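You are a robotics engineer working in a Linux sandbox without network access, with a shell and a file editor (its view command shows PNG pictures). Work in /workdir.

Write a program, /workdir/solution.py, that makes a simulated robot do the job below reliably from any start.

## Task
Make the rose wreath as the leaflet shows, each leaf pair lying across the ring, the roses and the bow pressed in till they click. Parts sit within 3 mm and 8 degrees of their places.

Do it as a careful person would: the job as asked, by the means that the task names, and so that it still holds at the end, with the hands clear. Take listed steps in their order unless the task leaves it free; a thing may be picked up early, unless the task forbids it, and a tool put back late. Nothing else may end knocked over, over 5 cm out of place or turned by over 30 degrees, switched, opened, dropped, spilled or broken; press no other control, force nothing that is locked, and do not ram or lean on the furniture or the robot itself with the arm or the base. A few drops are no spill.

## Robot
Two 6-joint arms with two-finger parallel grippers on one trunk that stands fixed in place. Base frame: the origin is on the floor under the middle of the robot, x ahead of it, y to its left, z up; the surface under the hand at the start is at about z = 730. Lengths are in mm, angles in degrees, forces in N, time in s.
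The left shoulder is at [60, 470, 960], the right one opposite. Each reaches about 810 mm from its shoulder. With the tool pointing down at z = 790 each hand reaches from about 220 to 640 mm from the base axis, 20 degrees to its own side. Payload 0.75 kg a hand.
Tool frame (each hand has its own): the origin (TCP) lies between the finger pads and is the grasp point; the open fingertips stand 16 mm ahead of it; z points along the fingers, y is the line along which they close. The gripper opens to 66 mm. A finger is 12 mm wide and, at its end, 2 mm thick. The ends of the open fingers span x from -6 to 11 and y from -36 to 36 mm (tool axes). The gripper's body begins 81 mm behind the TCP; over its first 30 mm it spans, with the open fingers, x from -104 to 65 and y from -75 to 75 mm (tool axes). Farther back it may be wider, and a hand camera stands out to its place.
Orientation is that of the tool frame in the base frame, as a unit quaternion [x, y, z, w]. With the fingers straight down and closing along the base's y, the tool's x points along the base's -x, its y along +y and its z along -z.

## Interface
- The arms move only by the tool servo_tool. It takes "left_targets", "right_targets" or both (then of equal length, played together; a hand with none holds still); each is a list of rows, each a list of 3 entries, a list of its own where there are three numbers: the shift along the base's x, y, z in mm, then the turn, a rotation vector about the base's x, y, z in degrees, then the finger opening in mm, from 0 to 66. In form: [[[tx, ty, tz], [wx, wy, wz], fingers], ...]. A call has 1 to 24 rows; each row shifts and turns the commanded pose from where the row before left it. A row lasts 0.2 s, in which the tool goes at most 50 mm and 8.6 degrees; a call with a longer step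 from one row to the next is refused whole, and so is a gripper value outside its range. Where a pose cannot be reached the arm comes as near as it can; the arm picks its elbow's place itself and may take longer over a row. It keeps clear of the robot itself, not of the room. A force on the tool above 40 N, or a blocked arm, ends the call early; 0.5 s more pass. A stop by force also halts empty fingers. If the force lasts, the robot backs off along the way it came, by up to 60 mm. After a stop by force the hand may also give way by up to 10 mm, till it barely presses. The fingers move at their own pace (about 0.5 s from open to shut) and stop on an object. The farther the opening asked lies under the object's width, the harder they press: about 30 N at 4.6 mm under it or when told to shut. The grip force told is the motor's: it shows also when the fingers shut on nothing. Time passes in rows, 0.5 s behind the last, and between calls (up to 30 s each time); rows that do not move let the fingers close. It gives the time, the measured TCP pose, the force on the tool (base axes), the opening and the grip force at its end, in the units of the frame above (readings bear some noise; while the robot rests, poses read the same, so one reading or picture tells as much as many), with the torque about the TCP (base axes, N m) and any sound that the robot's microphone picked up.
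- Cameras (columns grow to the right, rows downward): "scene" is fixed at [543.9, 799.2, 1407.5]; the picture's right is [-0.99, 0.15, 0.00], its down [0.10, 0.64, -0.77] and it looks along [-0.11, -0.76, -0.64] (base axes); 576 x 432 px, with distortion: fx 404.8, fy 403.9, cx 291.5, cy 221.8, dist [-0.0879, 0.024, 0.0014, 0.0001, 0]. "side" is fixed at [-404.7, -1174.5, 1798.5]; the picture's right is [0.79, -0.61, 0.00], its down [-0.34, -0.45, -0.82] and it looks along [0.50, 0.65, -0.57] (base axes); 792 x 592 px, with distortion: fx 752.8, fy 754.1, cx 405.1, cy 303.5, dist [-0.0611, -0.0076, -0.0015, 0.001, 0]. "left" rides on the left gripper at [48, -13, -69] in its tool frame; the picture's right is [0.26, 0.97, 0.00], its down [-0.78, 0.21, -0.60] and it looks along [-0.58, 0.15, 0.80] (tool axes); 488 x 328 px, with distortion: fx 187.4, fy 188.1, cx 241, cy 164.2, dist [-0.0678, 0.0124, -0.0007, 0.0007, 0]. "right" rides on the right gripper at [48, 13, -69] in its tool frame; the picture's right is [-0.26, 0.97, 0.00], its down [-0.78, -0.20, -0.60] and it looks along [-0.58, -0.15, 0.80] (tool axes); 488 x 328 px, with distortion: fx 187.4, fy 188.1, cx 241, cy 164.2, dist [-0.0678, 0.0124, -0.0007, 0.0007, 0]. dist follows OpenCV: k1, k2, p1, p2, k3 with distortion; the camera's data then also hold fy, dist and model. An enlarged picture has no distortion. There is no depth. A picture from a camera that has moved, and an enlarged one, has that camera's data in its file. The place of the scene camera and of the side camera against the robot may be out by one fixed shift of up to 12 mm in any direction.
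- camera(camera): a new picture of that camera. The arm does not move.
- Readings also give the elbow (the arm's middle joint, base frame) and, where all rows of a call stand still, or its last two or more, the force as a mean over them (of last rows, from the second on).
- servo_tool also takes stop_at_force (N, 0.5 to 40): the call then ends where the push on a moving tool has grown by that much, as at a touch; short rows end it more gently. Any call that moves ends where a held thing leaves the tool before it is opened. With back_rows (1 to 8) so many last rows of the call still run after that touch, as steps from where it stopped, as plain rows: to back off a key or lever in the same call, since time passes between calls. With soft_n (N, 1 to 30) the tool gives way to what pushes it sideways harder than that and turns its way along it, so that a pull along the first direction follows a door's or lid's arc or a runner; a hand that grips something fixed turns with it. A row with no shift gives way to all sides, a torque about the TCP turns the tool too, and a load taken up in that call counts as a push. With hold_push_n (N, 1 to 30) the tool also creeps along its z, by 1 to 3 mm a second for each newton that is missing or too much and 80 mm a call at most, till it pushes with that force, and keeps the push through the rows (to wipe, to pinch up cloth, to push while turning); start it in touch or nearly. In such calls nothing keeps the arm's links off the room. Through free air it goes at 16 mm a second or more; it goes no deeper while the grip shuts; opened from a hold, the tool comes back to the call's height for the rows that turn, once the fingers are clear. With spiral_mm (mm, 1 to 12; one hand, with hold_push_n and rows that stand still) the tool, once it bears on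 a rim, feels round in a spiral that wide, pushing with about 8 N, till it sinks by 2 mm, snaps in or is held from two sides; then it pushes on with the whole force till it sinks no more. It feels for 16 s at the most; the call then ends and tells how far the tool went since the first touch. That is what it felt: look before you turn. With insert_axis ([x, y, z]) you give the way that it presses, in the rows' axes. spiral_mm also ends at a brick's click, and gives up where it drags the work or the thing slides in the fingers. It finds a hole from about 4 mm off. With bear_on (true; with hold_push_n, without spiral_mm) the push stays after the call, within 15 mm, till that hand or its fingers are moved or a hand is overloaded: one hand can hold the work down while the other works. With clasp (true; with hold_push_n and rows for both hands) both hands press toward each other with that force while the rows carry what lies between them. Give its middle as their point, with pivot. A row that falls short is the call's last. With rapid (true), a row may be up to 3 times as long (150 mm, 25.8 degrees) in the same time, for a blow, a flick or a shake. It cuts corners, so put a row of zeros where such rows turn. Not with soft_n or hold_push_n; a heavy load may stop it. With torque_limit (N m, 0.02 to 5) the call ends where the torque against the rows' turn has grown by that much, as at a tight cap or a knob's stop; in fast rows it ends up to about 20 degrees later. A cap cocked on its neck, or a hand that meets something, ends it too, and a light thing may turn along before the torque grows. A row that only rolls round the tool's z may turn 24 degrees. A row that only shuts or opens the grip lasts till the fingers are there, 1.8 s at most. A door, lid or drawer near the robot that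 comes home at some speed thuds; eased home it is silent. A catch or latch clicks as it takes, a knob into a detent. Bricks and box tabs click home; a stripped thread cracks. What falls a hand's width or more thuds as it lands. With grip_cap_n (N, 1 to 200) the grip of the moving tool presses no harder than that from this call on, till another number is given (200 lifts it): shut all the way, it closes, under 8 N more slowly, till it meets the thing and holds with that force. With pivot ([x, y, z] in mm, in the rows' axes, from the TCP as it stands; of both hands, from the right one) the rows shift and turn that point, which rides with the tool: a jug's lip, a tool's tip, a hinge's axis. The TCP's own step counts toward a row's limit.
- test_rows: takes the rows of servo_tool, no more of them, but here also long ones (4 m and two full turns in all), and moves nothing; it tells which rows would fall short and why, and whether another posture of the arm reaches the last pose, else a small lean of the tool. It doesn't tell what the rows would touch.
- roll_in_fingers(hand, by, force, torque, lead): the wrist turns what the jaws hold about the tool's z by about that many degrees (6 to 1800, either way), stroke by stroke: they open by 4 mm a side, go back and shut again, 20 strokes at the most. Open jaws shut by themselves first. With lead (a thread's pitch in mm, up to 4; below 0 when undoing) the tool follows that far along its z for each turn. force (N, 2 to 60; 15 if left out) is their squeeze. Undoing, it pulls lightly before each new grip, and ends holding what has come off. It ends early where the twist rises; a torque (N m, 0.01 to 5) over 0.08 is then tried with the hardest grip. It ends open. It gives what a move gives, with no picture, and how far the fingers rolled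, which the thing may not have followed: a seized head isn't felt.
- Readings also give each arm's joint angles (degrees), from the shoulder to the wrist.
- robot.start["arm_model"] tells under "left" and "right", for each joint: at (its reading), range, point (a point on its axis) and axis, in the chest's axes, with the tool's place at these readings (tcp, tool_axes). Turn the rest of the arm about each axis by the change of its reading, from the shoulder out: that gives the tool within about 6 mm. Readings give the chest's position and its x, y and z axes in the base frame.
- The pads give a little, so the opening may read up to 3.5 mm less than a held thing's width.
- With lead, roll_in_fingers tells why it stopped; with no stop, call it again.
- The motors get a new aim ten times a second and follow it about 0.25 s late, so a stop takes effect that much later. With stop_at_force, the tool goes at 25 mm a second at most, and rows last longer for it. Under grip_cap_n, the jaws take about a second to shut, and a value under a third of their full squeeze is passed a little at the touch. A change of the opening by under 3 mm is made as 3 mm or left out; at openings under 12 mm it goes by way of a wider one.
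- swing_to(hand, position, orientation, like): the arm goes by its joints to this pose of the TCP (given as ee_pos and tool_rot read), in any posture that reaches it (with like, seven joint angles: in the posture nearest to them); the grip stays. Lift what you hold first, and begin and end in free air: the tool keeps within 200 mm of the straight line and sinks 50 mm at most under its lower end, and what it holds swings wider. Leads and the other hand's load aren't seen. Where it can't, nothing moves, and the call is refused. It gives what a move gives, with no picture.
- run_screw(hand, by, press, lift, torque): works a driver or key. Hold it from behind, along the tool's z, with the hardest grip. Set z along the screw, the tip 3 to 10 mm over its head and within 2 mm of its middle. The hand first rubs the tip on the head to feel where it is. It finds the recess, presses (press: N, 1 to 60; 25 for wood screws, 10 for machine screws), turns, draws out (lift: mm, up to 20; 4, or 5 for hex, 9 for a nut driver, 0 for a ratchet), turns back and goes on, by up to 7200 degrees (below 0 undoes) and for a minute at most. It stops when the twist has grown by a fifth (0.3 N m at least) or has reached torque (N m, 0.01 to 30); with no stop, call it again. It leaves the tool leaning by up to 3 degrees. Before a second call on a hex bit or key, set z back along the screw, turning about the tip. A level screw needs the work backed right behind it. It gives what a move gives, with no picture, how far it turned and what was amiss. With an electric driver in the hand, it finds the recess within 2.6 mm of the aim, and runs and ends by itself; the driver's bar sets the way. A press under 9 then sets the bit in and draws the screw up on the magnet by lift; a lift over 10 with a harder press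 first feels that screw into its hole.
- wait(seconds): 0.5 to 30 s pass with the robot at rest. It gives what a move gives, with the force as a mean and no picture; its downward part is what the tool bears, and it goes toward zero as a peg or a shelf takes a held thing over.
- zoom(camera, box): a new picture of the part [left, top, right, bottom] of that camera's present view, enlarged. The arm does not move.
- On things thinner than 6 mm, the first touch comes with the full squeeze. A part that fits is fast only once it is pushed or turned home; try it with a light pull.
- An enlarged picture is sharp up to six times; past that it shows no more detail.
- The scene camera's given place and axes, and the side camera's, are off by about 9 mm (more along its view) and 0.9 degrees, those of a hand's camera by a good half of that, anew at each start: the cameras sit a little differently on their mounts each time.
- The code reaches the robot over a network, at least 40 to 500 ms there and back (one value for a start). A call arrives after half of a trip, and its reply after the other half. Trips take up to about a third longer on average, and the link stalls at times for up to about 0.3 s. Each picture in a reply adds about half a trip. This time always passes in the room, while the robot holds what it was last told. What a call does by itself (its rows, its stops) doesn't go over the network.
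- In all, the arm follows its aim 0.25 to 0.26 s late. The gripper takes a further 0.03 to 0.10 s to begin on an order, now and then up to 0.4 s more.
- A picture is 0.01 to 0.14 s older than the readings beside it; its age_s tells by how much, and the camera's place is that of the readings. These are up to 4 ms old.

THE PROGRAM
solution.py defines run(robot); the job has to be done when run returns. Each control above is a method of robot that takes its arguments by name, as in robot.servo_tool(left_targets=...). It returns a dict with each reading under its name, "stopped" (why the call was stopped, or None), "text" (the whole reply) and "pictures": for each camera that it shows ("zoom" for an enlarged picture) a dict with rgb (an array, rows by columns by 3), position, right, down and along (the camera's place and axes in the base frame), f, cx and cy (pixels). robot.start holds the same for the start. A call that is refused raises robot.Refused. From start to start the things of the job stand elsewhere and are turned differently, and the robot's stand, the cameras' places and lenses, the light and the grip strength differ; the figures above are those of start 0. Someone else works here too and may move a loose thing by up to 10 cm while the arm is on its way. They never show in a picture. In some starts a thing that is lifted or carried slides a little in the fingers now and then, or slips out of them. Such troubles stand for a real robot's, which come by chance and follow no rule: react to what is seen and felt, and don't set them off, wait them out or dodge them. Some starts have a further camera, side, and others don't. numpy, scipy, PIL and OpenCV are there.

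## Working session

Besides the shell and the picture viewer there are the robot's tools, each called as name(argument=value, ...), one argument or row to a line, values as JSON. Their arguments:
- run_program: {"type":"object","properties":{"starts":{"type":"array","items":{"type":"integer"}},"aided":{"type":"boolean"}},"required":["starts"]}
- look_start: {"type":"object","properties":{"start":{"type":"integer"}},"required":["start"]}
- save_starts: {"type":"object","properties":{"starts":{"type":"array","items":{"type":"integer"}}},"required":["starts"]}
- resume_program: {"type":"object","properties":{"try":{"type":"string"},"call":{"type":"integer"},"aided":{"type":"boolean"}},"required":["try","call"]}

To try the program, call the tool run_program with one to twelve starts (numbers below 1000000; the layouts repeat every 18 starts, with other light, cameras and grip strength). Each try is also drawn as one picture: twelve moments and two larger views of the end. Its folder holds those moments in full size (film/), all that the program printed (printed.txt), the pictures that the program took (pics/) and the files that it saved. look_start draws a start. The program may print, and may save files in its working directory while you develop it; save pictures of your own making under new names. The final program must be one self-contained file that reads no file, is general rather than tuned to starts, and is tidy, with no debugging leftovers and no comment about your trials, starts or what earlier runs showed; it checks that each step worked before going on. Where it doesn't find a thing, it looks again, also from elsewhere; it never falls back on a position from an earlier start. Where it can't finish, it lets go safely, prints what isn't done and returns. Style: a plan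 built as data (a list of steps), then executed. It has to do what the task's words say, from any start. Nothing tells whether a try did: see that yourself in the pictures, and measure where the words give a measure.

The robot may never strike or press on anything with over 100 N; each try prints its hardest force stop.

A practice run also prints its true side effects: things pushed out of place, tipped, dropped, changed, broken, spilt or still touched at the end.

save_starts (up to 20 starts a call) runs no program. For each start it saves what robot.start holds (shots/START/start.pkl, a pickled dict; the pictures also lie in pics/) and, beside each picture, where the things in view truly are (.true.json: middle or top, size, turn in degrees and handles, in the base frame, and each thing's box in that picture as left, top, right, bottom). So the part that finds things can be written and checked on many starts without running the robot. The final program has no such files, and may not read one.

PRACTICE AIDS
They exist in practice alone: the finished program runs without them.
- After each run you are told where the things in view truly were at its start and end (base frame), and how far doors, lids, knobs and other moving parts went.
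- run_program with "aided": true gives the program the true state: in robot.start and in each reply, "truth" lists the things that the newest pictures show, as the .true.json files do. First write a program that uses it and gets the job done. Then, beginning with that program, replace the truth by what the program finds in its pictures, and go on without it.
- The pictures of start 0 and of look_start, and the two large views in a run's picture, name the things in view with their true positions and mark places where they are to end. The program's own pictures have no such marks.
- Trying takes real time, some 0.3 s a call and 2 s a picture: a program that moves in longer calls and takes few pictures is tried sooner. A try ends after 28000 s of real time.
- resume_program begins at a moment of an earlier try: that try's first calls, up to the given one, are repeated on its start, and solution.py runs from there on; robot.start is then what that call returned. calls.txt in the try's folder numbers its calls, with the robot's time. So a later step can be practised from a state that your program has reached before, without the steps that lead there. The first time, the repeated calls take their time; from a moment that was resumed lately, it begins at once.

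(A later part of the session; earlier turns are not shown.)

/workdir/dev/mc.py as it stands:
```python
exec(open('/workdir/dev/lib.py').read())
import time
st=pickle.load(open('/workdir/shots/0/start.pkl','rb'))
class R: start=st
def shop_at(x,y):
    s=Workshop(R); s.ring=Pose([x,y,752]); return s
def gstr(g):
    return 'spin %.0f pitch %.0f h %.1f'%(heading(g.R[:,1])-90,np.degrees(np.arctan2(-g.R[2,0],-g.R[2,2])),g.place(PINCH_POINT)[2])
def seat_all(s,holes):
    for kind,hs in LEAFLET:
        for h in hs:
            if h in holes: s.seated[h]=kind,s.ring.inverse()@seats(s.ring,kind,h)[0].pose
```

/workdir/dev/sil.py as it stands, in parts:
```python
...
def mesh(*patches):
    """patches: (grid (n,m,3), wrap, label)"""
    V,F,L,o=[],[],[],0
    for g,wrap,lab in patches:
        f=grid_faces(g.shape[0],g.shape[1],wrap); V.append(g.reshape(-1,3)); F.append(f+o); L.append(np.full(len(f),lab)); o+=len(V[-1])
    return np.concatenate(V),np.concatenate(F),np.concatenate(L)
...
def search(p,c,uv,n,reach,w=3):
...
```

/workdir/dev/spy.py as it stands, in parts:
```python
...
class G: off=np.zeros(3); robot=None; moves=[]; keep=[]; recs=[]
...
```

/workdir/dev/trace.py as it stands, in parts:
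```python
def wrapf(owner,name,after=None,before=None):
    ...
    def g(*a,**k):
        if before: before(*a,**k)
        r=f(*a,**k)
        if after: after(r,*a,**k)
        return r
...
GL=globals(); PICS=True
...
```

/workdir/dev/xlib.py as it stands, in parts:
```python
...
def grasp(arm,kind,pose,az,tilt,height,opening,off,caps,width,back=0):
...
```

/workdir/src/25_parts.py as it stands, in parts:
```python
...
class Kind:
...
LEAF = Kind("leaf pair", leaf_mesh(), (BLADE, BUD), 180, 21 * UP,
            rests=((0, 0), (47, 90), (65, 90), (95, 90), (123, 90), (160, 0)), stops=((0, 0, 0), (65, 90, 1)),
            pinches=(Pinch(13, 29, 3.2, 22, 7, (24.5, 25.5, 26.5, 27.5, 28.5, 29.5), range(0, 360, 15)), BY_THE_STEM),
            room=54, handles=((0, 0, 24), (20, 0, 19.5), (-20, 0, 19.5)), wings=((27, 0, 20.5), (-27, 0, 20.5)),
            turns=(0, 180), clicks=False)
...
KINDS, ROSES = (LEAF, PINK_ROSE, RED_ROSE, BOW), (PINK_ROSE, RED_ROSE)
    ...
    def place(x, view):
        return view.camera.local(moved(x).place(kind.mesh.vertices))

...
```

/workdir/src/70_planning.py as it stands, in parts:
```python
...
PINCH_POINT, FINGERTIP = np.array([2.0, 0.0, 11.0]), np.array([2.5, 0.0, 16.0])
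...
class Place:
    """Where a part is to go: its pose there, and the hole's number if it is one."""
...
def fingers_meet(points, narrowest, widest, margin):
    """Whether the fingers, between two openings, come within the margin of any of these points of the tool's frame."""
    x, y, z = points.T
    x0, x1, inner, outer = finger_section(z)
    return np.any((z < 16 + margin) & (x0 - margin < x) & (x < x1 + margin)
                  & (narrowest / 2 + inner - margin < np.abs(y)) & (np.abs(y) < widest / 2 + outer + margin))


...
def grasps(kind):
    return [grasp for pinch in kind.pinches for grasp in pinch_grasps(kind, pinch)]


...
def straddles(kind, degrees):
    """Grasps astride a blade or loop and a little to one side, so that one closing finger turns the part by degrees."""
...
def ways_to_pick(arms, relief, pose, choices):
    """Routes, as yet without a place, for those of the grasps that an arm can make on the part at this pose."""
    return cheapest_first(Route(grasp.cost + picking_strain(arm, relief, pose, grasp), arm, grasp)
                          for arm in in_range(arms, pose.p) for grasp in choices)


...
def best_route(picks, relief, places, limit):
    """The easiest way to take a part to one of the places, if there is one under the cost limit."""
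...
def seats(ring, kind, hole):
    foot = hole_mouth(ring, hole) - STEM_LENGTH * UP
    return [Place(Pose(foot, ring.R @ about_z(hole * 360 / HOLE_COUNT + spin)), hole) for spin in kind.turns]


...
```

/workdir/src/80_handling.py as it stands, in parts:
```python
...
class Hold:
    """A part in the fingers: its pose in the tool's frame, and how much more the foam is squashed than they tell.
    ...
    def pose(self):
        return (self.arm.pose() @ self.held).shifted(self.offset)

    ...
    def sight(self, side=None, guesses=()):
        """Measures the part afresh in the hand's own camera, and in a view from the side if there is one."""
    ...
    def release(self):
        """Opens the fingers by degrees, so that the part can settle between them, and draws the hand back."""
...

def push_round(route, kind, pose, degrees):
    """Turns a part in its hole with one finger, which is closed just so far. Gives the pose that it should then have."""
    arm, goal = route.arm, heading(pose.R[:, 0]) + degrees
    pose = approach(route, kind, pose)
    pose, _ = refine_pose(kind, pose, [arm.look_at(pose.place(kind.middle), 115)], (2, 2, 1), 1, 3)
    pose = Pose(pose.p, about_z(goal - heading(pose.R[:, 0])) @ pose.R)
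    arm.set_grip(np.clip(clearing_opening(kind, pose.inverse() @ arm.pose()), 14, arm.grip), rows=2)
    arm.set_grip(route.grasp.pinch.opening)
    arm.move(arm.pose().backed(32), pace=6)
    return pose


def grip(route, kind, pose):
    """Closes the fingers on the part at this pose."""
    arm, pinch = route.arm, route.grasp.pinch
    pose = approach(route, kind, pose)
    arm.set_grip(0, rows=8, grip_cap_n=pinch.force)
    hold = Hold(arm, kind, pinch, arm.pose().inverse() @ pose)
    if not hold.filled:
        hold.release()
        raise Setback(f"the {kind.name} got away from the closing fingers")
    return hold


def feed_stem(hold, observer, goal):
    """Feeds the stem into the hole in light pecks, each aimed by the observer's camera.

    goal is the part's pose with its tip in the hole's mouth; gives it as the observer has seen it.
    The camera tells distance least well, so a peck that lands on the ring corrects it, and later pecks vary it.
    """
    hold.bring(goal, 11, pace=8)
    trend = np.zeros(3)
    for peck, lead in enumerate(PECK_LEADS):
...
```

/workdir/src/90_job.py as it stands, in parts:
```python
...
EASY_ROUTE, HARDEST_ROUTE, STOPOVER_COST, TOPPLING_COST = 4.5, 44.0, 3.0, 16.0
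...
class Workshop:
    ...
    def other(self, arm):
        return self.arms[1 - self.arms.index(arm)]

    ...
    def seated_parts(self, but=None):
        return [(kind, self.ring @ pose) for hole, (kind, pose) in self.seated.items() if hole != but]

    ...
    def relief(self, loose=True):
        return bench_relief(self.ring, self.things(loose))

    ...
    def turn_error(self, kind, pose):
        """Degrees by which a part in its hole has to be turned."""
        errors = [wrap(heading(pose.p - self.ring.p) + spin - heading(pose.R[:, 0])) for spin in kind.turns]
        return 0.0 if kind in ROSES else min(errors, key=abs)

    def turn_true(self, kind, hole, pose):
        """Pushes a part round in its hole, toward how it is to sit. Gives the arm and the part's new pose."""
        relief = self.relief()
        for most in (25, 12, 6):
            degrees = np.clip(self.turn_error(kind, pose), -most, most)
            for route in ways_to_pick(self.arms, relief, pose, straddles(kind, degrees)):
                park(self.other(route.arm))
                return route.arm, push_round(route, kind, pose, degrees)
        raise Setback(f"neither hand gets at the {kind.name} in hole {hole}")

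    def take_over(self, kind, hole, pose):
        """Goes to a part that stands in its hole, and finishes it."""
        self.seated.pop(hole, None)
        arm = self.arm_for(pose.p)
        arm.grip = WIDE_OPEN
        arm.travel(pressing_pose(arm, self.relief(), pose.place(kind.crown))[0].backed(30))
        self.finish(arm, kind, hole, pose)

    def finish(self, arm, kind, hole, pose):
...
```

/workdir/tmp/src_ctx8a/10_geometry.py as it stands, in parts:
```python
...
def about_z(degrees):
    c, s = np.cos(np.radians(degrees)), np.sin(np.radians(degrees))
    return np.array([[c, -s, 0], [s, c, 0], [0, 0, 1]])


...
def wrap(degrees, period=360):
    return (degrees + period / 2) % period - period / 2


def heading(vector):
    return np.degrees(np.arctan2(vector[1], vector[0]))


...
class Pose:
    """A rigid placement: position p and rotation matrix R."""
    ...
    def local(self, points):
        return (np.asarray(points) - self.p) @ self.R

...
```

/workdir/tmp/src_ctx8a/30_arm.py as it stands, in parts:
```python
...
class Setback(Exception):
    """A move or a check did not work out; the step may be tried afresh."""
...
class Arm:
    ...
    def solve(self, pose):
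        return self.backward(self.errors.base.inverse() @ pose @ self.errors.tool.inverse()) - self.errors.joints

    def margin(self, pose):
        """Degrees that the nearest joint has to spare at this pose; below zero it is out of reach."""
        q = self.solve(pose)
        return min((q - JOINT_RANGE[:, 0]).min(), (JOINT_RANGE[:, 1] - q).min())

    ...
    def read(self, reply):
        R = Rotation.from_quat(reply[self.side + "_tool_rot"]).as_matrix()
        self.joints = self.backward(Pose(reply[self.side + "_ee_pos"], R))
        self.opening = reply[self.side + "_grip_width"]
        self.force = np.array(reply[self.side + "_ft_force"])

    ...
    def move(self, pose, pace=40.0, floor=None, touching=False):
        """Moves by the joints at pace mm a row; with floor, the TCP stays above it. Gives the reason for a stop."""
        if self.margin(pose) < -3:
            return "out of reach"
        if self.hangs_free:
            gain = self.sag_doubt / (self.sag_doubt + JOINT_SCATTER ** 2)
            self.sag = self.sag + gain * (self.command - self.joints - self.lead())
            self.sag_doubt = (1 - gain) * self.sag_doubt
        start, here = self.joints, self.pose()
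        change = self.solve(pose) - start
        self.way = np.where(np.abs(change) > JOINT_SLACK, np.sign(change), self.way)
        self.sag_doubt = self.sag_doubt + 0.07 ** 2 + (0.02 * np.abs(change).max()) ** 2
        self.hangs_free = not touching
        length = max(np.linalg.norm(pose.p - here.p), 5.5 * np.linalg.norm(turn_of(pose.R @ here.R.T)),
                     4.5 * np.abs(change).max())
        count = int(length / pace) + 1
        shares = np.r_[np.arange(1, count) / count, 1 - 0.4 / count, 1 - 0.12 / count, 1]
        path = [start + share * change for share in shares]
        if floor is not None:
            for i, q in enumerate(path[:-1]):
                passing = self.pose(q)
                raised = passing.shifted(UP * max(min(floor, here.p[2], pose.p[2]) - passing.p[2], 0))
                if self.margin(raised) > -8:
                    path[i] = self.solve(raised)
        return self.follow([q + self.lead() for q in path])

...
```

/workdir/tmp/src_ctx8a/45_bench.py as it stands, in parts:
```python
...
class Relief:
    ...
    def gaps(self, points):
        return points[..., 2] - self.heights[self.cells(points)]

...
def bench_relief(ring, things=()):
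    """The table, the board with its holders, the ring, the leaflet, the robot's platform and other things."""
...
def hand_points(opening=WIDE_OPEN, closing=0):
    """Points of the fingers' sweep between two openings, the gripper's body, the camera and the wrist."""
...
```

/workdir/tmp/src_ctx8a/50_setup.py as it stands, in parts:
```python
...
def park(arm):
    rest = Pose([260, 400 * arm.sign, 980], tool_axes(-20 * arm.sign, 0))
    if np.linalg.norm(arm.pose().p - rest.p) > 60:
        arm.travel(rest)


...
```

```bash
cd /workdir; cat > tmp/t5.py <<'EOF'
exec(open('/workdir/dev/mc.py').read())
for xy,hole in (((469,0),0),((519,-50),0),((519,-50),2),((519,100),12),((519,50),2),((519,50),0)):
    s=shop_at(*xy); kind=LEAF
    seat_all(s,[h for h in range(14) if h!=hole]); relief=s.relief(); bare=bench_relief(s.ring)
    pts=np.vstack([p.place(k.mesh.surface) for k,p in s.seated_parts()])
    for deg in (9,-9):
        p=seats(s.ring,kind,hole)[0].pose; p=Pose(p.p,about_z(-deg)@p.R)
        r=ways_to_pick(s.arms,bare,p,straddles(kind,deg)); print(xy,hole,deg,len(r)); k=0
        for q in r:
            T=p@q.grasp.open; H=hand_points(q.grasp.pinch.opening,q.grasp.pinch.least); g=relief.gaps(T.place(H)); fing=H[:,2]>-59
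            fing[-60:]=False
            loc=T.local(pts); loc=loc[loc[:,2]>-60]
            m=max([0]+[m for m in (0.5,1,2,3,4) if not fingers_meet(loc,q.grasp.pinch.least,q.grasp.pinch.opening,m)])
            if k<2 or (m>=1 and k<5):
                k+=1; print('    %.1f %s lean %.0f r %.0f open %d fingergap %.0f bodygap %.0f 3d-margin %.1f'%(q.cost,q.arm.side,180-T.tilt,np.linalg.norm(s.ring.local(T.place(PINCH_POINT))[:2]),q.grasp.pinch.opening,g[fing].min(),g[~fing].min(),m))
EOF
time python3 tmp/t5.py
```

```text
(469, 0) 0 9 29
    4.2 right lean 35 r 73 open 39 fingergap -19 bodygap -4 3d-margin 0.0
    4.5 right lean 29 r 73 open 39 fingergap -19 bodygap 13 3d-margin 0.0
(469, 0) 0 -9 29
    4.2 left lean 35 r 73 open 39 fingergap -18 bodygap -4 3d-margin 0.0
    4.5 left lean 29 r 73 open 39 fingergap -18 bodygap 13 3d-margin 0.0
(519, -50) 0 9 12
    4.1 right lean 35 r 73 open 39 fingergap -19 bodygap -4 3d-margin 0.0
    4.1 right lean 44 r 73 open 43 fingergap -17 bodygap 13 3d-margin 0.0
(519, -50) 0 -9 21
    5.1 right lean 44 r 73 open 43 fingergap -17 bodygap 13 3d-margin 0.0
    5.1 right lean 35 r 73 open 48 fingergap -16 bodygap -2 3d-margin 0.0
(519, -50) 2 9 20
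    3.3 right lean 44 r 73 open 43 fingergap -18 bodygap 13 3d-margin 0.0
    3.3 right lean 35 r 73 open 43 fingergap -18 bodygap -4 3d-margin 0.0
(519, -50) 2 -9 15
    3.4 right lean 35 r 73 open 43 fingergap -17 bodygap -4 3d-margin 0.0
    3.6 right lean 40 r 73 open 42 fingergap -17 bodygap 20 3d-margin 0.0
(519, 100) 12 9 36
    2.1 left lean 35 r 73 open 43 fingergap -17 bodygap -4 3d-margin 0.0
    2.4 left lean 29 r 73 open 43 fingergap -16 bodygap 11 3d-margin 0.0
(519, 100) 12 -9 42
    2.1 left lean 35 r 73 open 43 fingergap -17 bodygap -4 3d-margin 0.0
    2.3 left lean 29 r 73 open 43 fingergap -16 bodygap 11 3d-margin 0.0
(519, 50) 2 9 21
    5.4 left lean 22 r 127 open 51 fingergap -8 bodygap 27 3d-margin 1.0
    5.8 left lean 24 r 127 open 51 fingergap -7 bodygap 29 3d-margin 1.0
    6.0 left lean 30 r 127 open 51 fingergap -9 bodygap 18 3d-margin 1.0
    6.2 left lean 17 r 127 open 51 fingergap -6 bodygap 36 3d-margin 1.0
    7.7 left lean 14 r 127 open 51 fingergap -7 bodygap 47 3d-margin 1.0
(519, 50) 2 -9 8
    6.1 left lean 22 r 73 open 51 fingergap -17 bodygap 61 3d-margin 0.0
    6.4 left lean 24 r 73 open 51 fingergap -17 bodygap 39 3d-margin 0.0
(519, 50) 0 9 21
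    5.1 left lean 44 r 73 open 43 fingergap -17 bodygap 13 3d-margin 0.0
    5.1 left lean 35 r 73 open 48 fingergap -17 bodygap -2 3d-margin 0.0
(519, 50) 0 -9 12
    4.1 left lean 35 r 73 open 39 fingergap -18 bodygap -4 3d-margin 0.0
    4.2 left lean 44 r 73 open 43 fingergap -17 bodygap 13 3d-margin 0.0
real	0m10.375s
user	0m16.230s
sys	0m0.224s
```

```bash
cd /workdir; python3 - <<'EOF'
import re,sys
# when did the leaf in hole 2 turn?  list all logged true yaws of leaves near hole 2
for d in ('033_start18','033_start27'):
    print(d)
    for l in open(f'runs/{d}/log.txt'):
        m=re.search(r'TRUE leaf \[\s*([-\d.]+)\s+([-\d.]+)\s+([-\d.]+)\s*\] yaw (\S+)',l)
        if l.startswith(('set ','check')) : print('   ',l.strip())
        elif ' route ' in l and re.search('hole (1|2|3) ',l): print('       ',l.strip()[:110])
        elif m and abs(float(m[1])-525)<12 and abs(float(m[2])-88)<12 and 'refine' in l: print('      ',l.split()[0],m[1],m[2],m[3],m[4])
EOF
```

```text
033_start18
    set leaf pair 1 of 7
    set leaf pair 2 of 7
    set leaf pair 3 of 7
    set leaf pair 4 of 7
    set leaf pair 5 of 7
    set leaf pair 6 of 7
    set leaf pair 7 of 7
        #358 route 2.26 left hole 2 spin -240 pitch -22 h 28.5 roll 0 picklean 23 margins 14 15 [525.1  89.3 739. ] ti
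       #391 524.8 87.1 755. 50.0
    check the wreath after the leaf pair
       #404 524.8 87.1 755. 50.0
       #404 524.8 87.1 755. 50.0
       #404 524.8 87.1 755. 50.0
    set pink rose 1 of 4
        #410 route 1.65 left hole 1 spin -108 pitch -29 h 27.0 roll 0 picklean 28 margins 28 11 [552.9  54.5 739. ] ti
    set pink rose 2 of 4
        #537 route 1.67 left hole 1 spin -36 pitch 30 h 27.0 roll 0 picklean 30 margins 23 11 [552.9  54.5 739. ] tilt
    set pink rose 3 of 4
    set pink rose 4 of 4
    set red rose 1 of 2
        #737 route 0.06 left hole 3 spin 0 pitch -6 h 27.0 roll 0 picklean 6 margins 17 16 [485.  108.6 739. ] tilt 0 
    set red rose 2 of 2
    set bow 1 of 1
    check the wreath after the bow
       #1015 524.8 90.1 755. 40.0
       #1015 524.8 90.1 755. 40.0
       #1015 524.8 90.1 755. 40.0
       #1022 524.8 90.1 755. 40.0
       #1027 524.8 90.1 755. 40.0
       #1040 525.8 90.1 755. 52.0
       #1059 525.8 90.1 755. 52.0
       #1059 525.8 90.1 755. 52.0
       #1059 525.8 90.1 755. 52.0
033_start27
    set leaf pair 1 of 7
    set leaf pair 2 of 7
    set leaf pair 3 of 7
    set leaf pair 4 of 7
    set leaf pair 5 of 7
    set leaf pair 6 of 7
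    set leaf pair 7 of 7
        #390 route 2.63 left hole 2 spin -75 pitch 24 h 28.5 roll 0 picklean 23 margins 11 15 [529.7  93.9 739. ] tilt
       #422 527.4 93.7 755. -130.0
    check the wreath after the leaf pair
       #434 527.4 93.7 755. -130.0
       #434 527.4 93.7 755. -130.0
       #434 527.4 93.7 755. -130.0
       #466 526.4 96.7 755. -129.0
       #466 526.4 96.7 755. -129.0
       #466 526.4 96.7 755. -129.0
    set pink rose 1 of 4
        #472 route 1.94 left hole 1 spin -252 pitch -29 h 27.0 roll 0 picklean 29 margins 24 8 [557.5  59.1 739. ] til
    set pink rose 2 of 4
    set pink rose 3 of 4
    set pink rose 4 of 4
    set red rose 1 of 2
        #795 route 0.10 left hole 3 spin 0 pitch -6 h 27.0 roll 0 picklean 5 margins 30 14 [489.6 113.2 739. ] tilt 0 
    set red rose 2 of 2
    set bow 1 of 1
    check the wreath after the bow
       #970 525.4 97.7 755. -128.0
       #970 525.4 97.7 755. -128.0
       #970 525.4 97.7 755. -128.0
```

```bash
cd /workdir; python3 - <<'EOF'
def sub(path, old, new):
    s=open(path).read(); assert s.count(old)==1,(path,old,s.count(old)); open(path,'w').write(s.replace(old,new))
P='src/90_job.py'
s=open(P).read()
a=s.index('    def turn_true'); b=s.index('    def take_over')
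s=s[:a]+'''    def turn_true(self, kind, hole, pose):
        """Turns a part in its hole toward how it is to sit: with one finger where there is room, else in a grip.

        Gives the arm and the part's new pose.
        """
        relief, degrees = self.relief(), np.clip(self.turn_error(kind, pose), -20, 20)
        pushes = ways_to_pick(self.arms, relief, pose, straddles(kind, degrees))
        if pushes:
            route, method = pushes[0], push_round
        else:
            picks, turned = ways_to_pick(self.arms, relief, pose, grasps(kind)), Pose(pose.p, about_z(degrees) @ pose.R)
            route, method = best_route(picks, relief, [Place(turned, hole)], HARDEST_ROUTE), twist_round
        if route is None:
            raise Setback(f"neither hand gets at the {kind.name} in hole {hole}")
        park(self.other(route.arm))
        return route.arm, method(route, kind, pose, degrees)

'''+s[b:]
open(P,'w').write(s)
P='src/80_handling.py'
s=open(P).read()
a=s.index('def push_round'); b=s.index('def grip(')
push=s[a:b]; s=s[:a]+s[b:]
c=s.index('def feed_stem')
s=s[:c]+push+'''def twist_round(route, kind, pose, degrees):
    """Turns a part in its hole with the hand that grips it. Gives the pose that it should then have."""
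    hold = grip(route, kind, pose)
    try:
        hold.sight()
        hold.twist(wrap(heading(pose.R[:, 0]) + degrees - heading(hold.pose.R[:, 0])))
        return Pose(pose.p, about_z(heading(hold.pose.R[:, 0])))
    finally:
        hold.release()


'''+s[c:]
open(P,'w').write(s)
sub('src/30_arm.py','''        if self.margin(pose) < -3:
            return "out of reach"
        if self.hangs_free:''','''        start, here = self.joints, self.pose()
        change = self.solve(pose) - start
        if self.margin(pose) < -3 or touching and np.abs(change).max() > 90:
            return "out of reach"
        if self.hangs_free:''')
sub('src/30_arm.py','''        start, here = self.joints, self.pose()
        change = self.solve(pose) - start
        self.way =''','''        self.way =''')
EOF
cat >> dev/trace.py <<'EOF'
wrapf(GL,'push_round',lambda r,route,kind,pose,d:P('PUSHED %.1f'%d,route.arm.side,'cost %.1f lean %.0f wing %.0f spin %.0f open %d->%d used %.1f'%(route.cost,180-(pose@route.grasp.open).tilt,np.linalg.norm((pose@route.grasp.open).place(PINCH_POINT)[:2]-G.shop.ring.p[:2]),wrap(heading(route.grasp.closed.R[:,1])-90,180),route.grasp.pinch.opening,route.grasp.pinch.width,G.co),'goal %.1f'%(heading(pose.R[:,0])+d)))
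wrapf(GL,'clearing_opening',lambda r,*a:setattr(G,'co',r))
wrapf(Workshop,'__init__',lambda r,s,robot:setattr(G,'shop',s))
EOF
cat > dev/askew.py <<'EOF'
G.ask=[8,-8,15,-15,6,-6,30,-11]
_twist=Hold.twist
def twist(s,degrees,sink=0.0):
    import inspect
    if inspect.stack()[1].function=='seat' and s.kind not in ROSES:
        if not hasattr(G,'k'): G.k=int(abs(s.arm.link.start['left_ee_pos'][0])*10)
        G.k+=1; degrees+=G.ask[G.k%8]
    return _twist(s,degrees,sink)
Hold.twist=twist
LEAFLET=(LEAFLET[0],LEAFLET[3])
EOF
./b.sh dev/spy.py dev/trace.py dev/askew.py; tail -5 dev/trace.py | cut -c1-100
```

```text
wrapf(Workshop,'topple',lambda r,s,tool:P('TOPPLED g',G.g0),lambda s,tool:setattr(G,'g0',s.hold.arm.
run=spied(run)
wrapf(GL,'push_round',lambda r,route,kind,pose,d:P('PUSHED %.1f'%d,route.arm.side,'cost %.1f lean %.
wrapf(GL,'clearing_opening',lambda r,*a:setattr(G,'co',r))
wrapf(Workshop,'__init__',lambda r,s,robot:setattr(G,'shop',s))
```

run_program(
  starts=[0,2,4,6,1],
  aided=true,
)

```text
start 0: the program ran to its end; ended at 982 s after 640 calls; force stops 0; side effects: none; picture: runs/034_start0/film.png
truly, at the start (base frame, mm): leaf pair middle [381.0, -189.0, 745.0], turned 33.0 degrees; leaf pair middle [593.0, -223.0, 752.0], turned 122.0 degrees; leaf pair middle [473.0, -225.0, 755.0], turned -90.0 degrees; leaf pair middle [535.0, -225.0, 755.0], turned -90.0 degrees; leaf pair middle [378.0, -376.0, 752.0], turned 96.0 degrees; leaf pair middle [496.0, -418.0, 746.0], turned -13.0 degrees; leaf pair middle [548.0, -360.0, 752.0], turned 12.0 degrees; ribbon bow middle [541.0, 198.0, 747.0], turned 152.0 degrees; pink rose middle [364.0, 355.0, 759.0], turned -90.0 degrees; red rose middle [578.0, 372.0, 756.0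], turned -16.0 degrees; pink rose middle [499.0, 444.0, 750.0], turned -116.0 degrees; pink rose middle [364.0, 275.0, 759.0], turned -90.0 degrees; red rose middle [401.0, 448.0, 750.0], turned 36.0 degrees; pink rose middle [578.0, 276.0, 756.0], turned 130.0 degrees; wreath ring middle [483.0, 0.0, 744.0], turned -90.0 degrees; wreath project board middle [464.0, 0.0, 741.0], turned -90.0 degrees
truly, at the end (base frame, mm): leaf pair middle [527.0, -80.0, 755.0], turned -57.0 degrees; leaf pair middle [378.0, 46.0, 755.0], turned 154.0 degrees; leaf pair middle [567.0, -2.0, 755.0], turned 175.0 degrees; leaf pair middle [448.0, 98.0, 755.0], turned -78.0 degrees; leaf pair middle [376.0, -40.0, 755.0], turned 21.0 degrees; leaf pair middle [532.0, 77.0, 755.0], turned 50.0 degrees; leaf pair middle [442.0, -96.0, 755.0], turned 73.0 degrees; ribbon bow middle [353.0, 4.0, 757.0], turned -95.0 degrees; pink rose middle [364.0, 354.0, 759.0], turned -90.0 degrees; red rose middle [577.0, 372.0, 756.0], turned -16.0 degrees; pink rose middle [499.0, 444.0, 750.0], turned -116.0 degrees; pink rose middle [364.0, 274.0, 759.0], turned -90.0 degrees; red rose middle [401.0, 448.0, 750.0], turned 36.0 degrees; pink rose middle [578.0, 275.0, 756.0], turned 130.0 degrees

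start 2: the program ran to its end; ended at 1173 s after 629 calls; force stops 0; side effects: none; picture: runs/034_start2/film.png
truly, at the start (base frame, mm): leaf pair middle [364.0, -293.0, 752.0], turned 84.0 degrees; leaf pair middle [461.0, -275.0, 755.0], turned -90.0 degrees; leaf pair middle [523.0, -275.0, 755.0], turned -90.0 degrees; leaf pair middle [619.0, -284.0, 752.0], turned -114.0 degrees; leaf pair middle [399.0, -390.0, 755.0], turned -90.0 degrees; leaf pair middle [436.0, -490.0, 746.0], turned -116.0 degrees; leaf pair middle [585.0, -415.0, 752.0], turned -58.0 degrees; ribbon bow middle [458.0, 132.0, 747.0], turned 44.0 degrees; pink rose middle [638.0, 391.0, 750.0], turned 140.0 degrees; red rose middle [404.0, 368.0, 750.0], turned 72.0 degrees; pink rose middle [499.0, 367.0, 750.0], turned -38.0 degrees; pink rose middle [422.0, 264.0, 756.0], turned 165.0 degrees; red rose middle [499.0, 224.0, 759.0], turned -90.0 degrees; pink rose middle [627.0, 276.0, 756.0], turned 60.0 degrees; wreath project board middle [514.0, -50.0, 741.0], turned -90.0 degrees; wreath ring middle [533.0, -50.0, 744.0], turned -90.0 degrees
truly, at the end (base frame, mm): leaf pair middle [494.0, -147.0, 755.0], turned -105.0 degrees; leaf pair middle [578.0, -129.0, 755.0], turned 126.0 degrees; leaf pair middle [495.0, 48.0, 755.0], turned -78.0 degrees; leaf pair middle [427.0, -6.0, 755.0], turned -26.0 degrees; leaf pair middle [426.0, -93.0, 755.0], turned -157.0 degrees; leaf pair middle [617.0, -50.0, 755.0], turned -2.0 degrees; leaf pair middle [579.0, 28.0, 755.0], turned -124.0 degrees; ribbon bow middle [402.0, -51.0, 757.0], turned -87.0 degrees; pink rose middle [638.0, 391.0, 750.0], turned 140.0 degrees; red rose middle [404.0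, 368.0, 750.0], turned 72.0 degrees; pink rose middle [499.0, 367.0, 750.0], turned -38.0 degrees; pink rose middle [422.0, 264.0, 756.0], turned 165.0 degrees; red rose middle [499.0, 224.0, 759.0], turned -90.0 degrees; pink rose middle [627.0, 276.0, 756.0], turned 60.0 degrees

start 4: the program ran to its end; ended at 1110 s after 673 calls; force stops 0; side effects: none; picture: runs/034_start4/film.png
truly, at the start (base frame, mm): leaf pair middle [399.0, -125.0, 755.0], turned -90.0 degrees; leaf pair middle [360.0, -225.0, 752.0], turned -94.0 degrees; leaf pair middle [472.0, -100.0, 752.0], turned -48.0 degrees; leaf pair middle [630.0, -160.0, 752.0], turned -148.0 degrees; leaf pair middle [415.0, -271.0, 752.0], turned -95.0 degrees; leaf pair middle [461.0, -240.0, 755.0], turned -90.0 degrees; leaf pair middle [571.0, -283.0, 752.0], turned -154.0 degrees; ribbon bow middle [501.0, 298.0, 747.0], turned 106.0 degrees; pink rose middle [394.0, 415.0, 756.0], turned 38.0 degrees; red rose middle [499.0, 454.0, 759.0], turned -90.0 degrees; pink rose middle [640.0, 520.0, 750.0], turned 82.0 degrees; pink rose middle [496.0, 547.0, 750.0], turned -73.0 degrees; red rose middle [499.0, 374.0, 759.0], turned -90.0 degrees; pink rose middle [416.0, 536.0, 750.0], turned -44.0 degrees; wreath ring middle [533.0, 100.0, 744.0], turned -90.0 degrees; wreath project board middle [514.0, 100.0, 741.0], turned -90.0 degrees
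truly, at the end (base frame, mm): leaf pair middle [581.0, 179.0, 755.0], turned -127.0 degrees; leaf pair middle [583.0, 23.0, 755.0], turned 128.0 degrees; leaf pair middle [499.0, 2.0, 755.0], turned -104.0 degrees; leaf pair middle [431.0, 55.0, 755.0], turned -149.0 degrees; leaf pair middle [619.0, 103.0, 755.0], turned 3.0 degrees; leaf pair middle [496.0, 197.0, 755.0], turned -79.0 degrees; leaf pair middle [429.0, 142.0, 755.0], turned -26.0 degrees; ribbon bow middle [405.0, 97.0, 757.0], turned -87.0 degrees; pink rose middle [395.0, 414.0, 756.0], turned 38.0 degrees; red rose middle [499.0, 454.0, 759.0], turned -90.0 degrees; pink rose middle [640.0, 520.0, 750.0], turned 82.0 degrees; pink rose middle [496.0, 547.0, 750.0], turned -73.0 degrees; red rose middle [499.0, 374.0, 759.0], turned -90.0 degrees; pink rose middle [416.0, 536.0, 750.0], turned -44.0 degrees

start 6: the program ran to its end; ended at 1030 s after 621 calls; force stops 0; side effects: none; picture: runs/034_start6/film.png
truly, at the start (base frame, mm): leaf pair middle [371.0, -207.0, 752.0], turned -16.0 degrees; leaf pair middle [362.0, -392.0, 746.0], turned 8.0 degrees; leaf pair middle [523.0, -175.0, 755.0], turned -90.0 degrees; leaf pair middle [608.0, -221.0, 752.0], turned 51.0 degrees; leaf pair middle [556.0, -315.0, 752.0], turned 103.0 degrees; leaf pair middle [461.0, -290.0, 755.0], turned -90.0 degrees; leaf pair middle [470.0, -381.0, 746.0], turned 167.0 degrees; ribbon bow middle [482.0, 251.0, 747.0], turned -135.0 degrees; pink rose middle [394.0, 463.0, 750.0], turned -119.0 degrees; red rose middle [499.0, 405.0, 759.0], turned -90.0 degrees; pink rose middle [638.0, 465.0, 750.0], turned -120.0 degrees; pink rose middle [409.0, 358.0, 756.0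], turned -60.0 degrees; red rose middle [523.0, 495.0, 750.0], turned 85.0 degrees; pink rose middle [639.0, 394.0, 756.0], turned 88.0 degrees; wreath ring middle [533.0, 50.0, 744.0], turned -90.0 degrees; wreath project board middle [514.0, 50.0, 741.0], turned -90.0 degrees
truly, at the end (base frame, mm): leaf pair middle [496.0, -47.0, 755.0], turned 78.0 degrees; leaf pair middle [498.0, 148.0, 755.0], turned -78.0 degrees; leaf pair middle [580.0, -29.0, 755.0], turned -55.0 degrees; leaf pair middle [430.0, 96.0, 755.0], turned 149.0 degrees; leaf pair middle [583.0, 128.0, 755.0], turned 47.0 degrees; leaf pair middle [429.0, 8.0, 755.0], turned -158.0 degrees; leaf pair middle [619.0, 49.0, 755.0], turned -178.0 degrees; ribbon bow middle [405.0, 53.0, 757.0], turned -92.0 degrees; pink rose middle [394.0, 463.0, 750.0], turned -119.0 degrees; red rose middle [499.0, 405.0, 759.0], turned -90.0 degrees; pink rose middle [638.0, 465.0, 750.0], turned -120.0 degrees; pink rose middle [409.0, 358.0, 756.0], turned -60.0 degrees; red rose middle [523.0, 495.0, 750.0], turned 85.0 degrees; pink rose middle [639.0, 394.0, 756.0], turned 88.0 degrees

start 1: the program ran to its end; ended at 1378 s after 670 calls; force stops 0; side effects: none; picture: runs/034_start1/film.png
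truly, at the start (base frame, mm): leaf pair middle [298.0, -243.0, 745.0], turned -148.0 degrees; leaf pair middle [237.0, -305.0, 746.0], turned 98.0 degrees; leaf pair middle [519.0, -416.0, 752.0], turned -164.0 degrees; leaf pair middle [525.0, -331.0, 752.0], turned 146.0 degrees; leaf pair middle [429.0, -493.0, 746.0], turned 102.0 degrees; leaf pair middle [317.0, -493.0, 746.0], turned -168.0 degrees; leaf pair middle [365.0, -350.0, 752.0], turned -130.0 degrees; ribbon bow middle [280.0, 129.0, 747.0], turned -113.0 degrees; pink rose middle [305.0, 388.0, 750.0], turned 134.0 degrees; red rose middle [386.0, 368.0, 744.0], turned 24.0 degrees; pink rose middle [325.0, 269.0, 756.0], turned 44.0 degrees; pink rose middle [520.0, 391.0, 750.0], turned 93.0 degrees; red rose middle [399.0, 224.0, 759.0], turned -90.0 degrees; pink rose middle [526.0, 227.0, 756.0], turned 156.0 degrees; wreath ring middle [433.0, -50.0, 744.0], turned -90.0 degrees; wreath project board middle [414.0, -50.0, 741.0], turned -90.0 degrees
truly, at the end (base frame, mm): leaf pair middle [478.0, 29.0, 755.0], turned 56.0 degrees; leaf pair middle [485.0, -127.0, 755.0], turned -47.0 degrees; leaf pair middle [328.0, -13.0, 755.0], turned -23.0 degrees; leaf pair middle [520.0, -47.0, 755.0], turned 179.0 degrees; leaf pair middle [402.0, -151.0, 755.0], turned -96.0 degrees; leaf pair middle [332.0, -99.0, 755.0], turned 26.0 degrees; leaf pair middle [393.0, 44.0, 755.0], turned 108.0 degrees; ribbon bow middle [306.0, -58.0, 757.0], turned -85.0 degrees; pink rose middle [305.0, 388.0, 750.0], turned 134.0 degrees; red rose middle [388.0, 368.0, 742.0], turned 32.0 degrees; pink rose middle [325.0, 268.0, 756.0], turned 44.0 degrees; pink rose middle [520.0, 391.0, 750.0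], turned 93.0 degrees; red rose middle [399.0, 224.0, 759.0], turned -90.0 degrees; pink rose middle [526.0, 227.0, 756.0], turned 156.0 degrees; wreath ring middle [434.0, -52.0, 744.0], turned -87.0 degrees
```

```bash
cd /workdir; cat > dev/push.py <<'EOF'
import sys,re
for d in sys.argv[1:]:
    L=open(d+'/log.txt').read().split('\n'); print('==',d)
    for i,l in enumerate(L):
        if 'setback' in l or 'Error' in l or 'made' in l or 'not done' in l: print('   ',l[:150])
        if 'PUSHED' in l:
            goal=float(l.split()[-1]); nx=[m for m in L[i+1:i+4] if 'refine' in m][0]; pv=L[i-1]
            f=lambda m:(float(m.split()[2]),float(re.findall(r'yaw (\S+)',m)[0]),float(re.findall(r'yaw (\S+)',m)[-1]))
            w=lambda a:(a+90)%180-90
            q,y,t=f(nx); q0,y0,t0=f(pv); deg=float(l.split()[2])
            print(' '.join(l.split()[:-2]),nx.split('TRUE')[1][:5],'| fit %.2f seen %.1f true %.1f | after: short by %.1f (true %.1f)'%(q0,w(goal-y0),w(goal-t0),w(goal-y)*(1 if deg>0 else -1),w(goal-t)*(1 if deg>0 else -1)))
EOF
python3 dev/push.py runs/034_start*
```

```text
== runs/034_start0
#144 PUSHED -20.0 right cost 4.3 lean 22 wing 129 spin -30 open 48->26 used 23.1  leaf | fit 0.91 seen -19.9 true -19.7 | after: short by 0.9 (true 0.7)
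#157 PUSHED -8.7 right cost 2.6 lean 14 wing 129 spin -15 open 38->23 used 23.6  leaf | fit 0.92 seen -8.7 true -8.5 | after: short by -8.4 (true -8.5)
#169 PUSHED 8.7 right cost 4.0 lean 14 wing 75 spin -15 open 46->32 used 33.1  leaf | fit 0.91 seen 8.5 true 8.8 | after: short by 3.6 (true 3.8)
#222 PUSHED 4.3 right cost 3.5 lean 30 wing 71 spin 15 open 35->23 used 24.1  leaf | fit 0.82 seen 4.3 true 4.1 | after: short by 3.3 (true 3.1)
#272 PUSHED -8.3 left cost 0.4 lean 2 wing 127 spin 0 open 42->27 used 24.1  leaf | fit 0.89 seen -8.6 true -8.7 | after: short by -9.0 (true -9.3)
#284 PUSHED 9.4 left cost 0.2 lean 2 wing 129 spin 0 open 42->27 used 27.5  leaf | fit 0.90 seen 9.2 true 9.7 | after: short by -6.8 (true -7.3)
#295 PUSHED -6.8 left cost 0.1 lean 2 wing 128 spin 0 open 41->27 used 24.6  leaf | fit 0.87 seen -6.8 true -7.3 | after: short by 0.5 (true 0.3)
#350 PUSHED 7.4 left cost 0.2 lean 2 wing 128 spin 0 open 41->27 used 29.5  leaf | fit 0.91 seen 7.8 true 7.1 | after: short by -9.7 (true -9.9)
#364 PUSHED -10.1 left cost 0.4 lean 2 wing 127 spin 0 open 43->27 used 26.1  leaf | fit 0.92 seen -10.0 true -10.3 | after: short by 0.1 (true 0.3)
#418 PUSHED -17.5 right cost 0.2 lean 2 wing 129 spin 0 open 48->27 used 27.4  leaf | fit 0.90 seen -17.4 true -17.6 | after: short by -4.8 (true -4.4)
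#429 PUSHED 4.7 right cost 0.1 lean 2 wing 128 spin 0 open 39->27 used 23.8  leaf | fit 0.90 seen 4.7 true 4.3 | after: short by 2.5 (true 2.3)
#478 PUSHED 13.9 right cost 0.2 lean 2 wing 128 spin 0 open 45->27 used 27.5  leaf | fit 0.92 seen 14.0 true 13.6 | after: short by -6.7 (true -6.4)
#491 PUSHED -6.9 right cost 0.1 lean 2 wing 128 spin 0 open 41->27 used 26.9  leaf | fit 0.92 seen -6.7 true -6.6 | after: short by -2.9 (true -3.4)
#546 PUSHED -6.0 right cost 3.0 lean 40 wing 71 spin 0 open 41->28 used 26.7  leaf | fit 0.74 seen -6.1 true -6.6 | after: short by -7.2 (true -6.4)
#559 PUSHED 7.1 right cost 3.2 lean 40 wing 73 spin 0 open 41->28 used 28.2  leaf | fit 0.82 seen 6.9 true 6.3 | after: short by 0.3 (true -0.7)
    the wreath is made
== runs/034_start1
#160 PUSHED -17.3 right cost 2.0 lean 24 wing 74 spin 0 open 48->27 used 29.5  leaf | fit 0.84 seen -17.1 true -17.0 | after: short by 1.7 (true 2.0)
#218 PUSHED 15.3 right cost 1.2 lean 22 wing 74 spin 0 open 47->27 used 28.0  leaf | fit 0.93 seen 15.2 true 15.2 | after: short by -3.7 (true -3.8)
#323 PUSHED 6.5 right cost 0.6 lean 6 wing 126 spin 0 open 40->27 used 27.5  leaf | fit 0.91 seen 6.6 true 6.4 | after: short by -4.7 (true -4.6)
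#338 PUSHED -4.4 right cost 0.2 lean 2 wing 128 spin 0 open 39->27 used 28.6  leaf | fit 0.90 seen -4.3 true -4.4 | after: short by 1.6 (true 1.4)
#390 PUSHED -20.0 right cost 0.7 lean 14 wing 127 spin -15 open 47->23 used 24.6  leaf | fit 0.82 seen -20.3 true -19.9 | after: short by 7.0 (true 6.9)
#403 PUSHED -16.4 right cost 0.2 lean 2 wing 127 spin 0 open 47->27 used 25.5  leaf | fit 0.80 seen -16.4 true -16.3 | after: short by -8.3 (true -7.7)
#415 PUSHED 8.5 right cost 0.2 lean 2 wing 128 spin 0 open 42->27 used 28.6  leaf | fit 0.78 seen 8.4 true 7.9 | after: short by -23.1 (true -23.1)
#427 PUSHED -20.0 right cost 0.2 lean 2 wing 128 spin 0 open 50->27 used 27.7  leaf | fit 0.80 seen -20.1 true -20.0 | after: short by 7.5 (true 7.0)
#438 PUSHED -11.1 right cost 0.4 lean 6 wing 127 spin 0 open 43->27 used 29.0  leaf | fit 0.79 seen -11.1 true -10.7 | after: short by 0.5 (true 0.7)
#489 PUSHED 11.4 right cost 0.3 lean 2 wing 129 spin 0 open 43->27 used 24.5  leaf | fit 0.92 seen 11.6 true 11.0 | after: short by -4.0 (true -4.0)
#547 PUSHED -5.7 right cost 0.2 lean 2 wing 127 spin 0 open 40->27 used 27.8  leaf | fit 0.84 seen -5.9 true -5.4 | after: short by -4.2 (true -4.6)
#575 PUSHED -5.6 right cost 1.0 lean 22 wing 73 spin 0 open 40->27 used 30.0  leaf | fit 0.93 seen -5.7 true -6.0 | after: short by -1.8 (true -2.0)
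#641 PUSHED 12.1 right cost 0.0 lean 1 wing 99 spin 0 open 55->31 used 28.8  ribb | fit 0.78 seen 12.8 true 12.4 | after: short by -0.4 (true -0.6)
    the wreath is made
== runs/034_start2
#159 PUSHED 10.6 right cost 6.3 lean 23 wing 74 spin -30 open 52->37 used 38.8  leaf | fit 0.87 seen 10.5 true 11.1 | after: short by -4.3 (true -3.9)
#174 PUSHED -4.5 right cost 5.7 lean 22 wing 127 spin 30 open 49->37 used 38.7  leaf | fit 0.90 seen -4.4 true -4.0 | after: short by -1.7 (true -2.0)
#223 PUSHED -6.4 left cost 0.5 lean 6 wing 128 spin 0 open 40->27 used 28.1  leaf | fit 0.91 seen -6.3 true -6.0 | after: short by -0.9 (true -1.0)
#274 PUSHED 6.6 right cost 0.0 lean 2 wing 129 spin 0 open 41->27 used 25.5  leaf | fit 0.92 seen 6.8 true 7.1 | after: short by -5.4 (true -4.9)
#286 PUSHED -4.8 right cost 0.1 lean 2 wing 128 spin 0 open 39->27 used 29.5  leaf | fit 0.90 seen -4.8 true -4.3 | after: short by -1.4 (true -1.7)
#337 PUSHED -14.2 right cost 0.2 lean 2 wing 129 spin 0 open 45->27 used 28.9  leaf | fit 0.92 seen -14.1 true -13.9 | after: short by -1.8 (true -2.1)
      setback: the leaf pair got away from the closing fingers
#464 PUSHED 16.3 right cost 3.2 lean 40 wing 71 spin 0 open 48->28 used 26.1  leaf | fit 0.71 seen 16.2 true 16.2 | after: short by 5.1 (true 4.2)
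#481 PUSHED 4.6 right cost 2.8 lean 44 wing 72 spin 0 open 40->28 used 25.8  leaf | fit 0.72 seen 4.3 true 3.7 | after: short by -3.2 (true -4.3)
#537 PUSHED -5.5 right cost 5.7 lean 44 wing 71 spin 0 open 41->28 used 28.9  leaf | fit 0.66 seen -6.2 true -6.3 | after: short by 5.0 (true 5.3)
#555 PUSHED -4.9 right cost 4.7 lean 47 wing 72 spin 0 open 40->28 used 30.1  leaf | fit 0.61 seen -5.0 true -5.2 | after: short by -1.8 (true -1.8)
    the wreath is made
== runs/034_start4
#115 PUSHED -10.0 right cost 1.2 lean 22 wing 127 spin 0 open 43->27 used 24.3  leaf | fit 0.89 seen -10.0 true -9.6 | after: short by -3.3 (true -3.4)
      setback: there is no leaf pair where one was expected
#298 PUSHED 7.0 left cost 1.9 lean 30 wing 72 spin 0 open 41->28 used 27.4  leaf | fit 0.83 seen 8.3 true 8.7 | after: short by 2.0 (true 1.7)
#391 PUSHED -20.0 left cost 2.4 lean 24 wing 72 spin -15 open 47->23 used 22.4  leaf | fit 0.85 seen -20.2 true -20.0 | after: short by -0.1 (true -0.0)
#405 PUSHED -5.8 left cost 2.4 lean 35 wing 73 spin 0 open 41->28 used 26.4  leaf | fit 0.87 seen -6.2 true -5.9 | after: short by 1.9 (true 1.9)
#490 PUSHED 13.6 left cost 0.2 lean 2 wing 128 spin 0 open 45->27 used 24.6  leaf | fit 0.89 seen 13.5 true 13.0 | after: short by -4.9 (true -5.0)
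#502 PUSHED -5.0 left cost 0.2 lean 2 wing 127 spin 0 open 39->27 used 26.9  leaf | fit 0.88 seen -5.0 true -5.1 | after: short by -2.8 (true -2.9)
#581 PUSHED -7.2 left cost 0.7 lean 6 wing 126 spin 0 open 41->27 used 27.3  leaf | fit 0.92 seen -7.2 true -7.1 | after: short by -0.9 (true -0.9)
#641 PUSHED 9.0 left cost 0.1 lean 2 wing 100 spin 0 open 52->31 used 34.0  ribb | fit 0.87 seen 9.0 true 9.1 | after: short by -1.7 (true -1.9)
    the wreath is made
== runs/034_start6
#179 PUSHED -17.1 left cost 0.3 lean 2 wing 127 spin 0 open 48->27 used 26.8  leaf | fit 0.92 seen -17.2 true -17.6 | after: short by -3.8 (true -3.4)
#231 PUSHED 13.4 right cost 0.8 lean 14 wing 127 spin 0 open 45->27 used 28.7  leaf | fit 0.92 seen 13.6 true 13.8 | after: short by -2.7 (true -2.2)
#281 PUSHED -8.6 right cost 0.9 lean 14 wing 127 spin 0 open 42->27 used 25.6  leaf | fit 0.92 seen -8.6 true -9.1 | after: short by -9.7 (true -9.9)
#297 PUSHED 9.8 right cost 1.0 lean 29 wing 127 spin 0 open 43->28 used 28.7  leaf | fit 0.92 seen 10.0 true 10.0 | after: short by 1.6 (true 1.0)
#529 PUSHED 10.0 left cost 0.2 lean 2 wing 129 spin 0 open 43->27 used 26.4  leaf | fit 0.88 seen 10.1 true 9.9 | after: short by -0.8 (true -1.1)
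#593 PUSHED -10.1 left cost 0.1 lean 1 wing 100 spin 0 open 53->31 used 30.8  ribb | fit 0.86 seen -10.1 true -9.9 | after: short by -0.1 (true -0.1)
    the wreath is made
```

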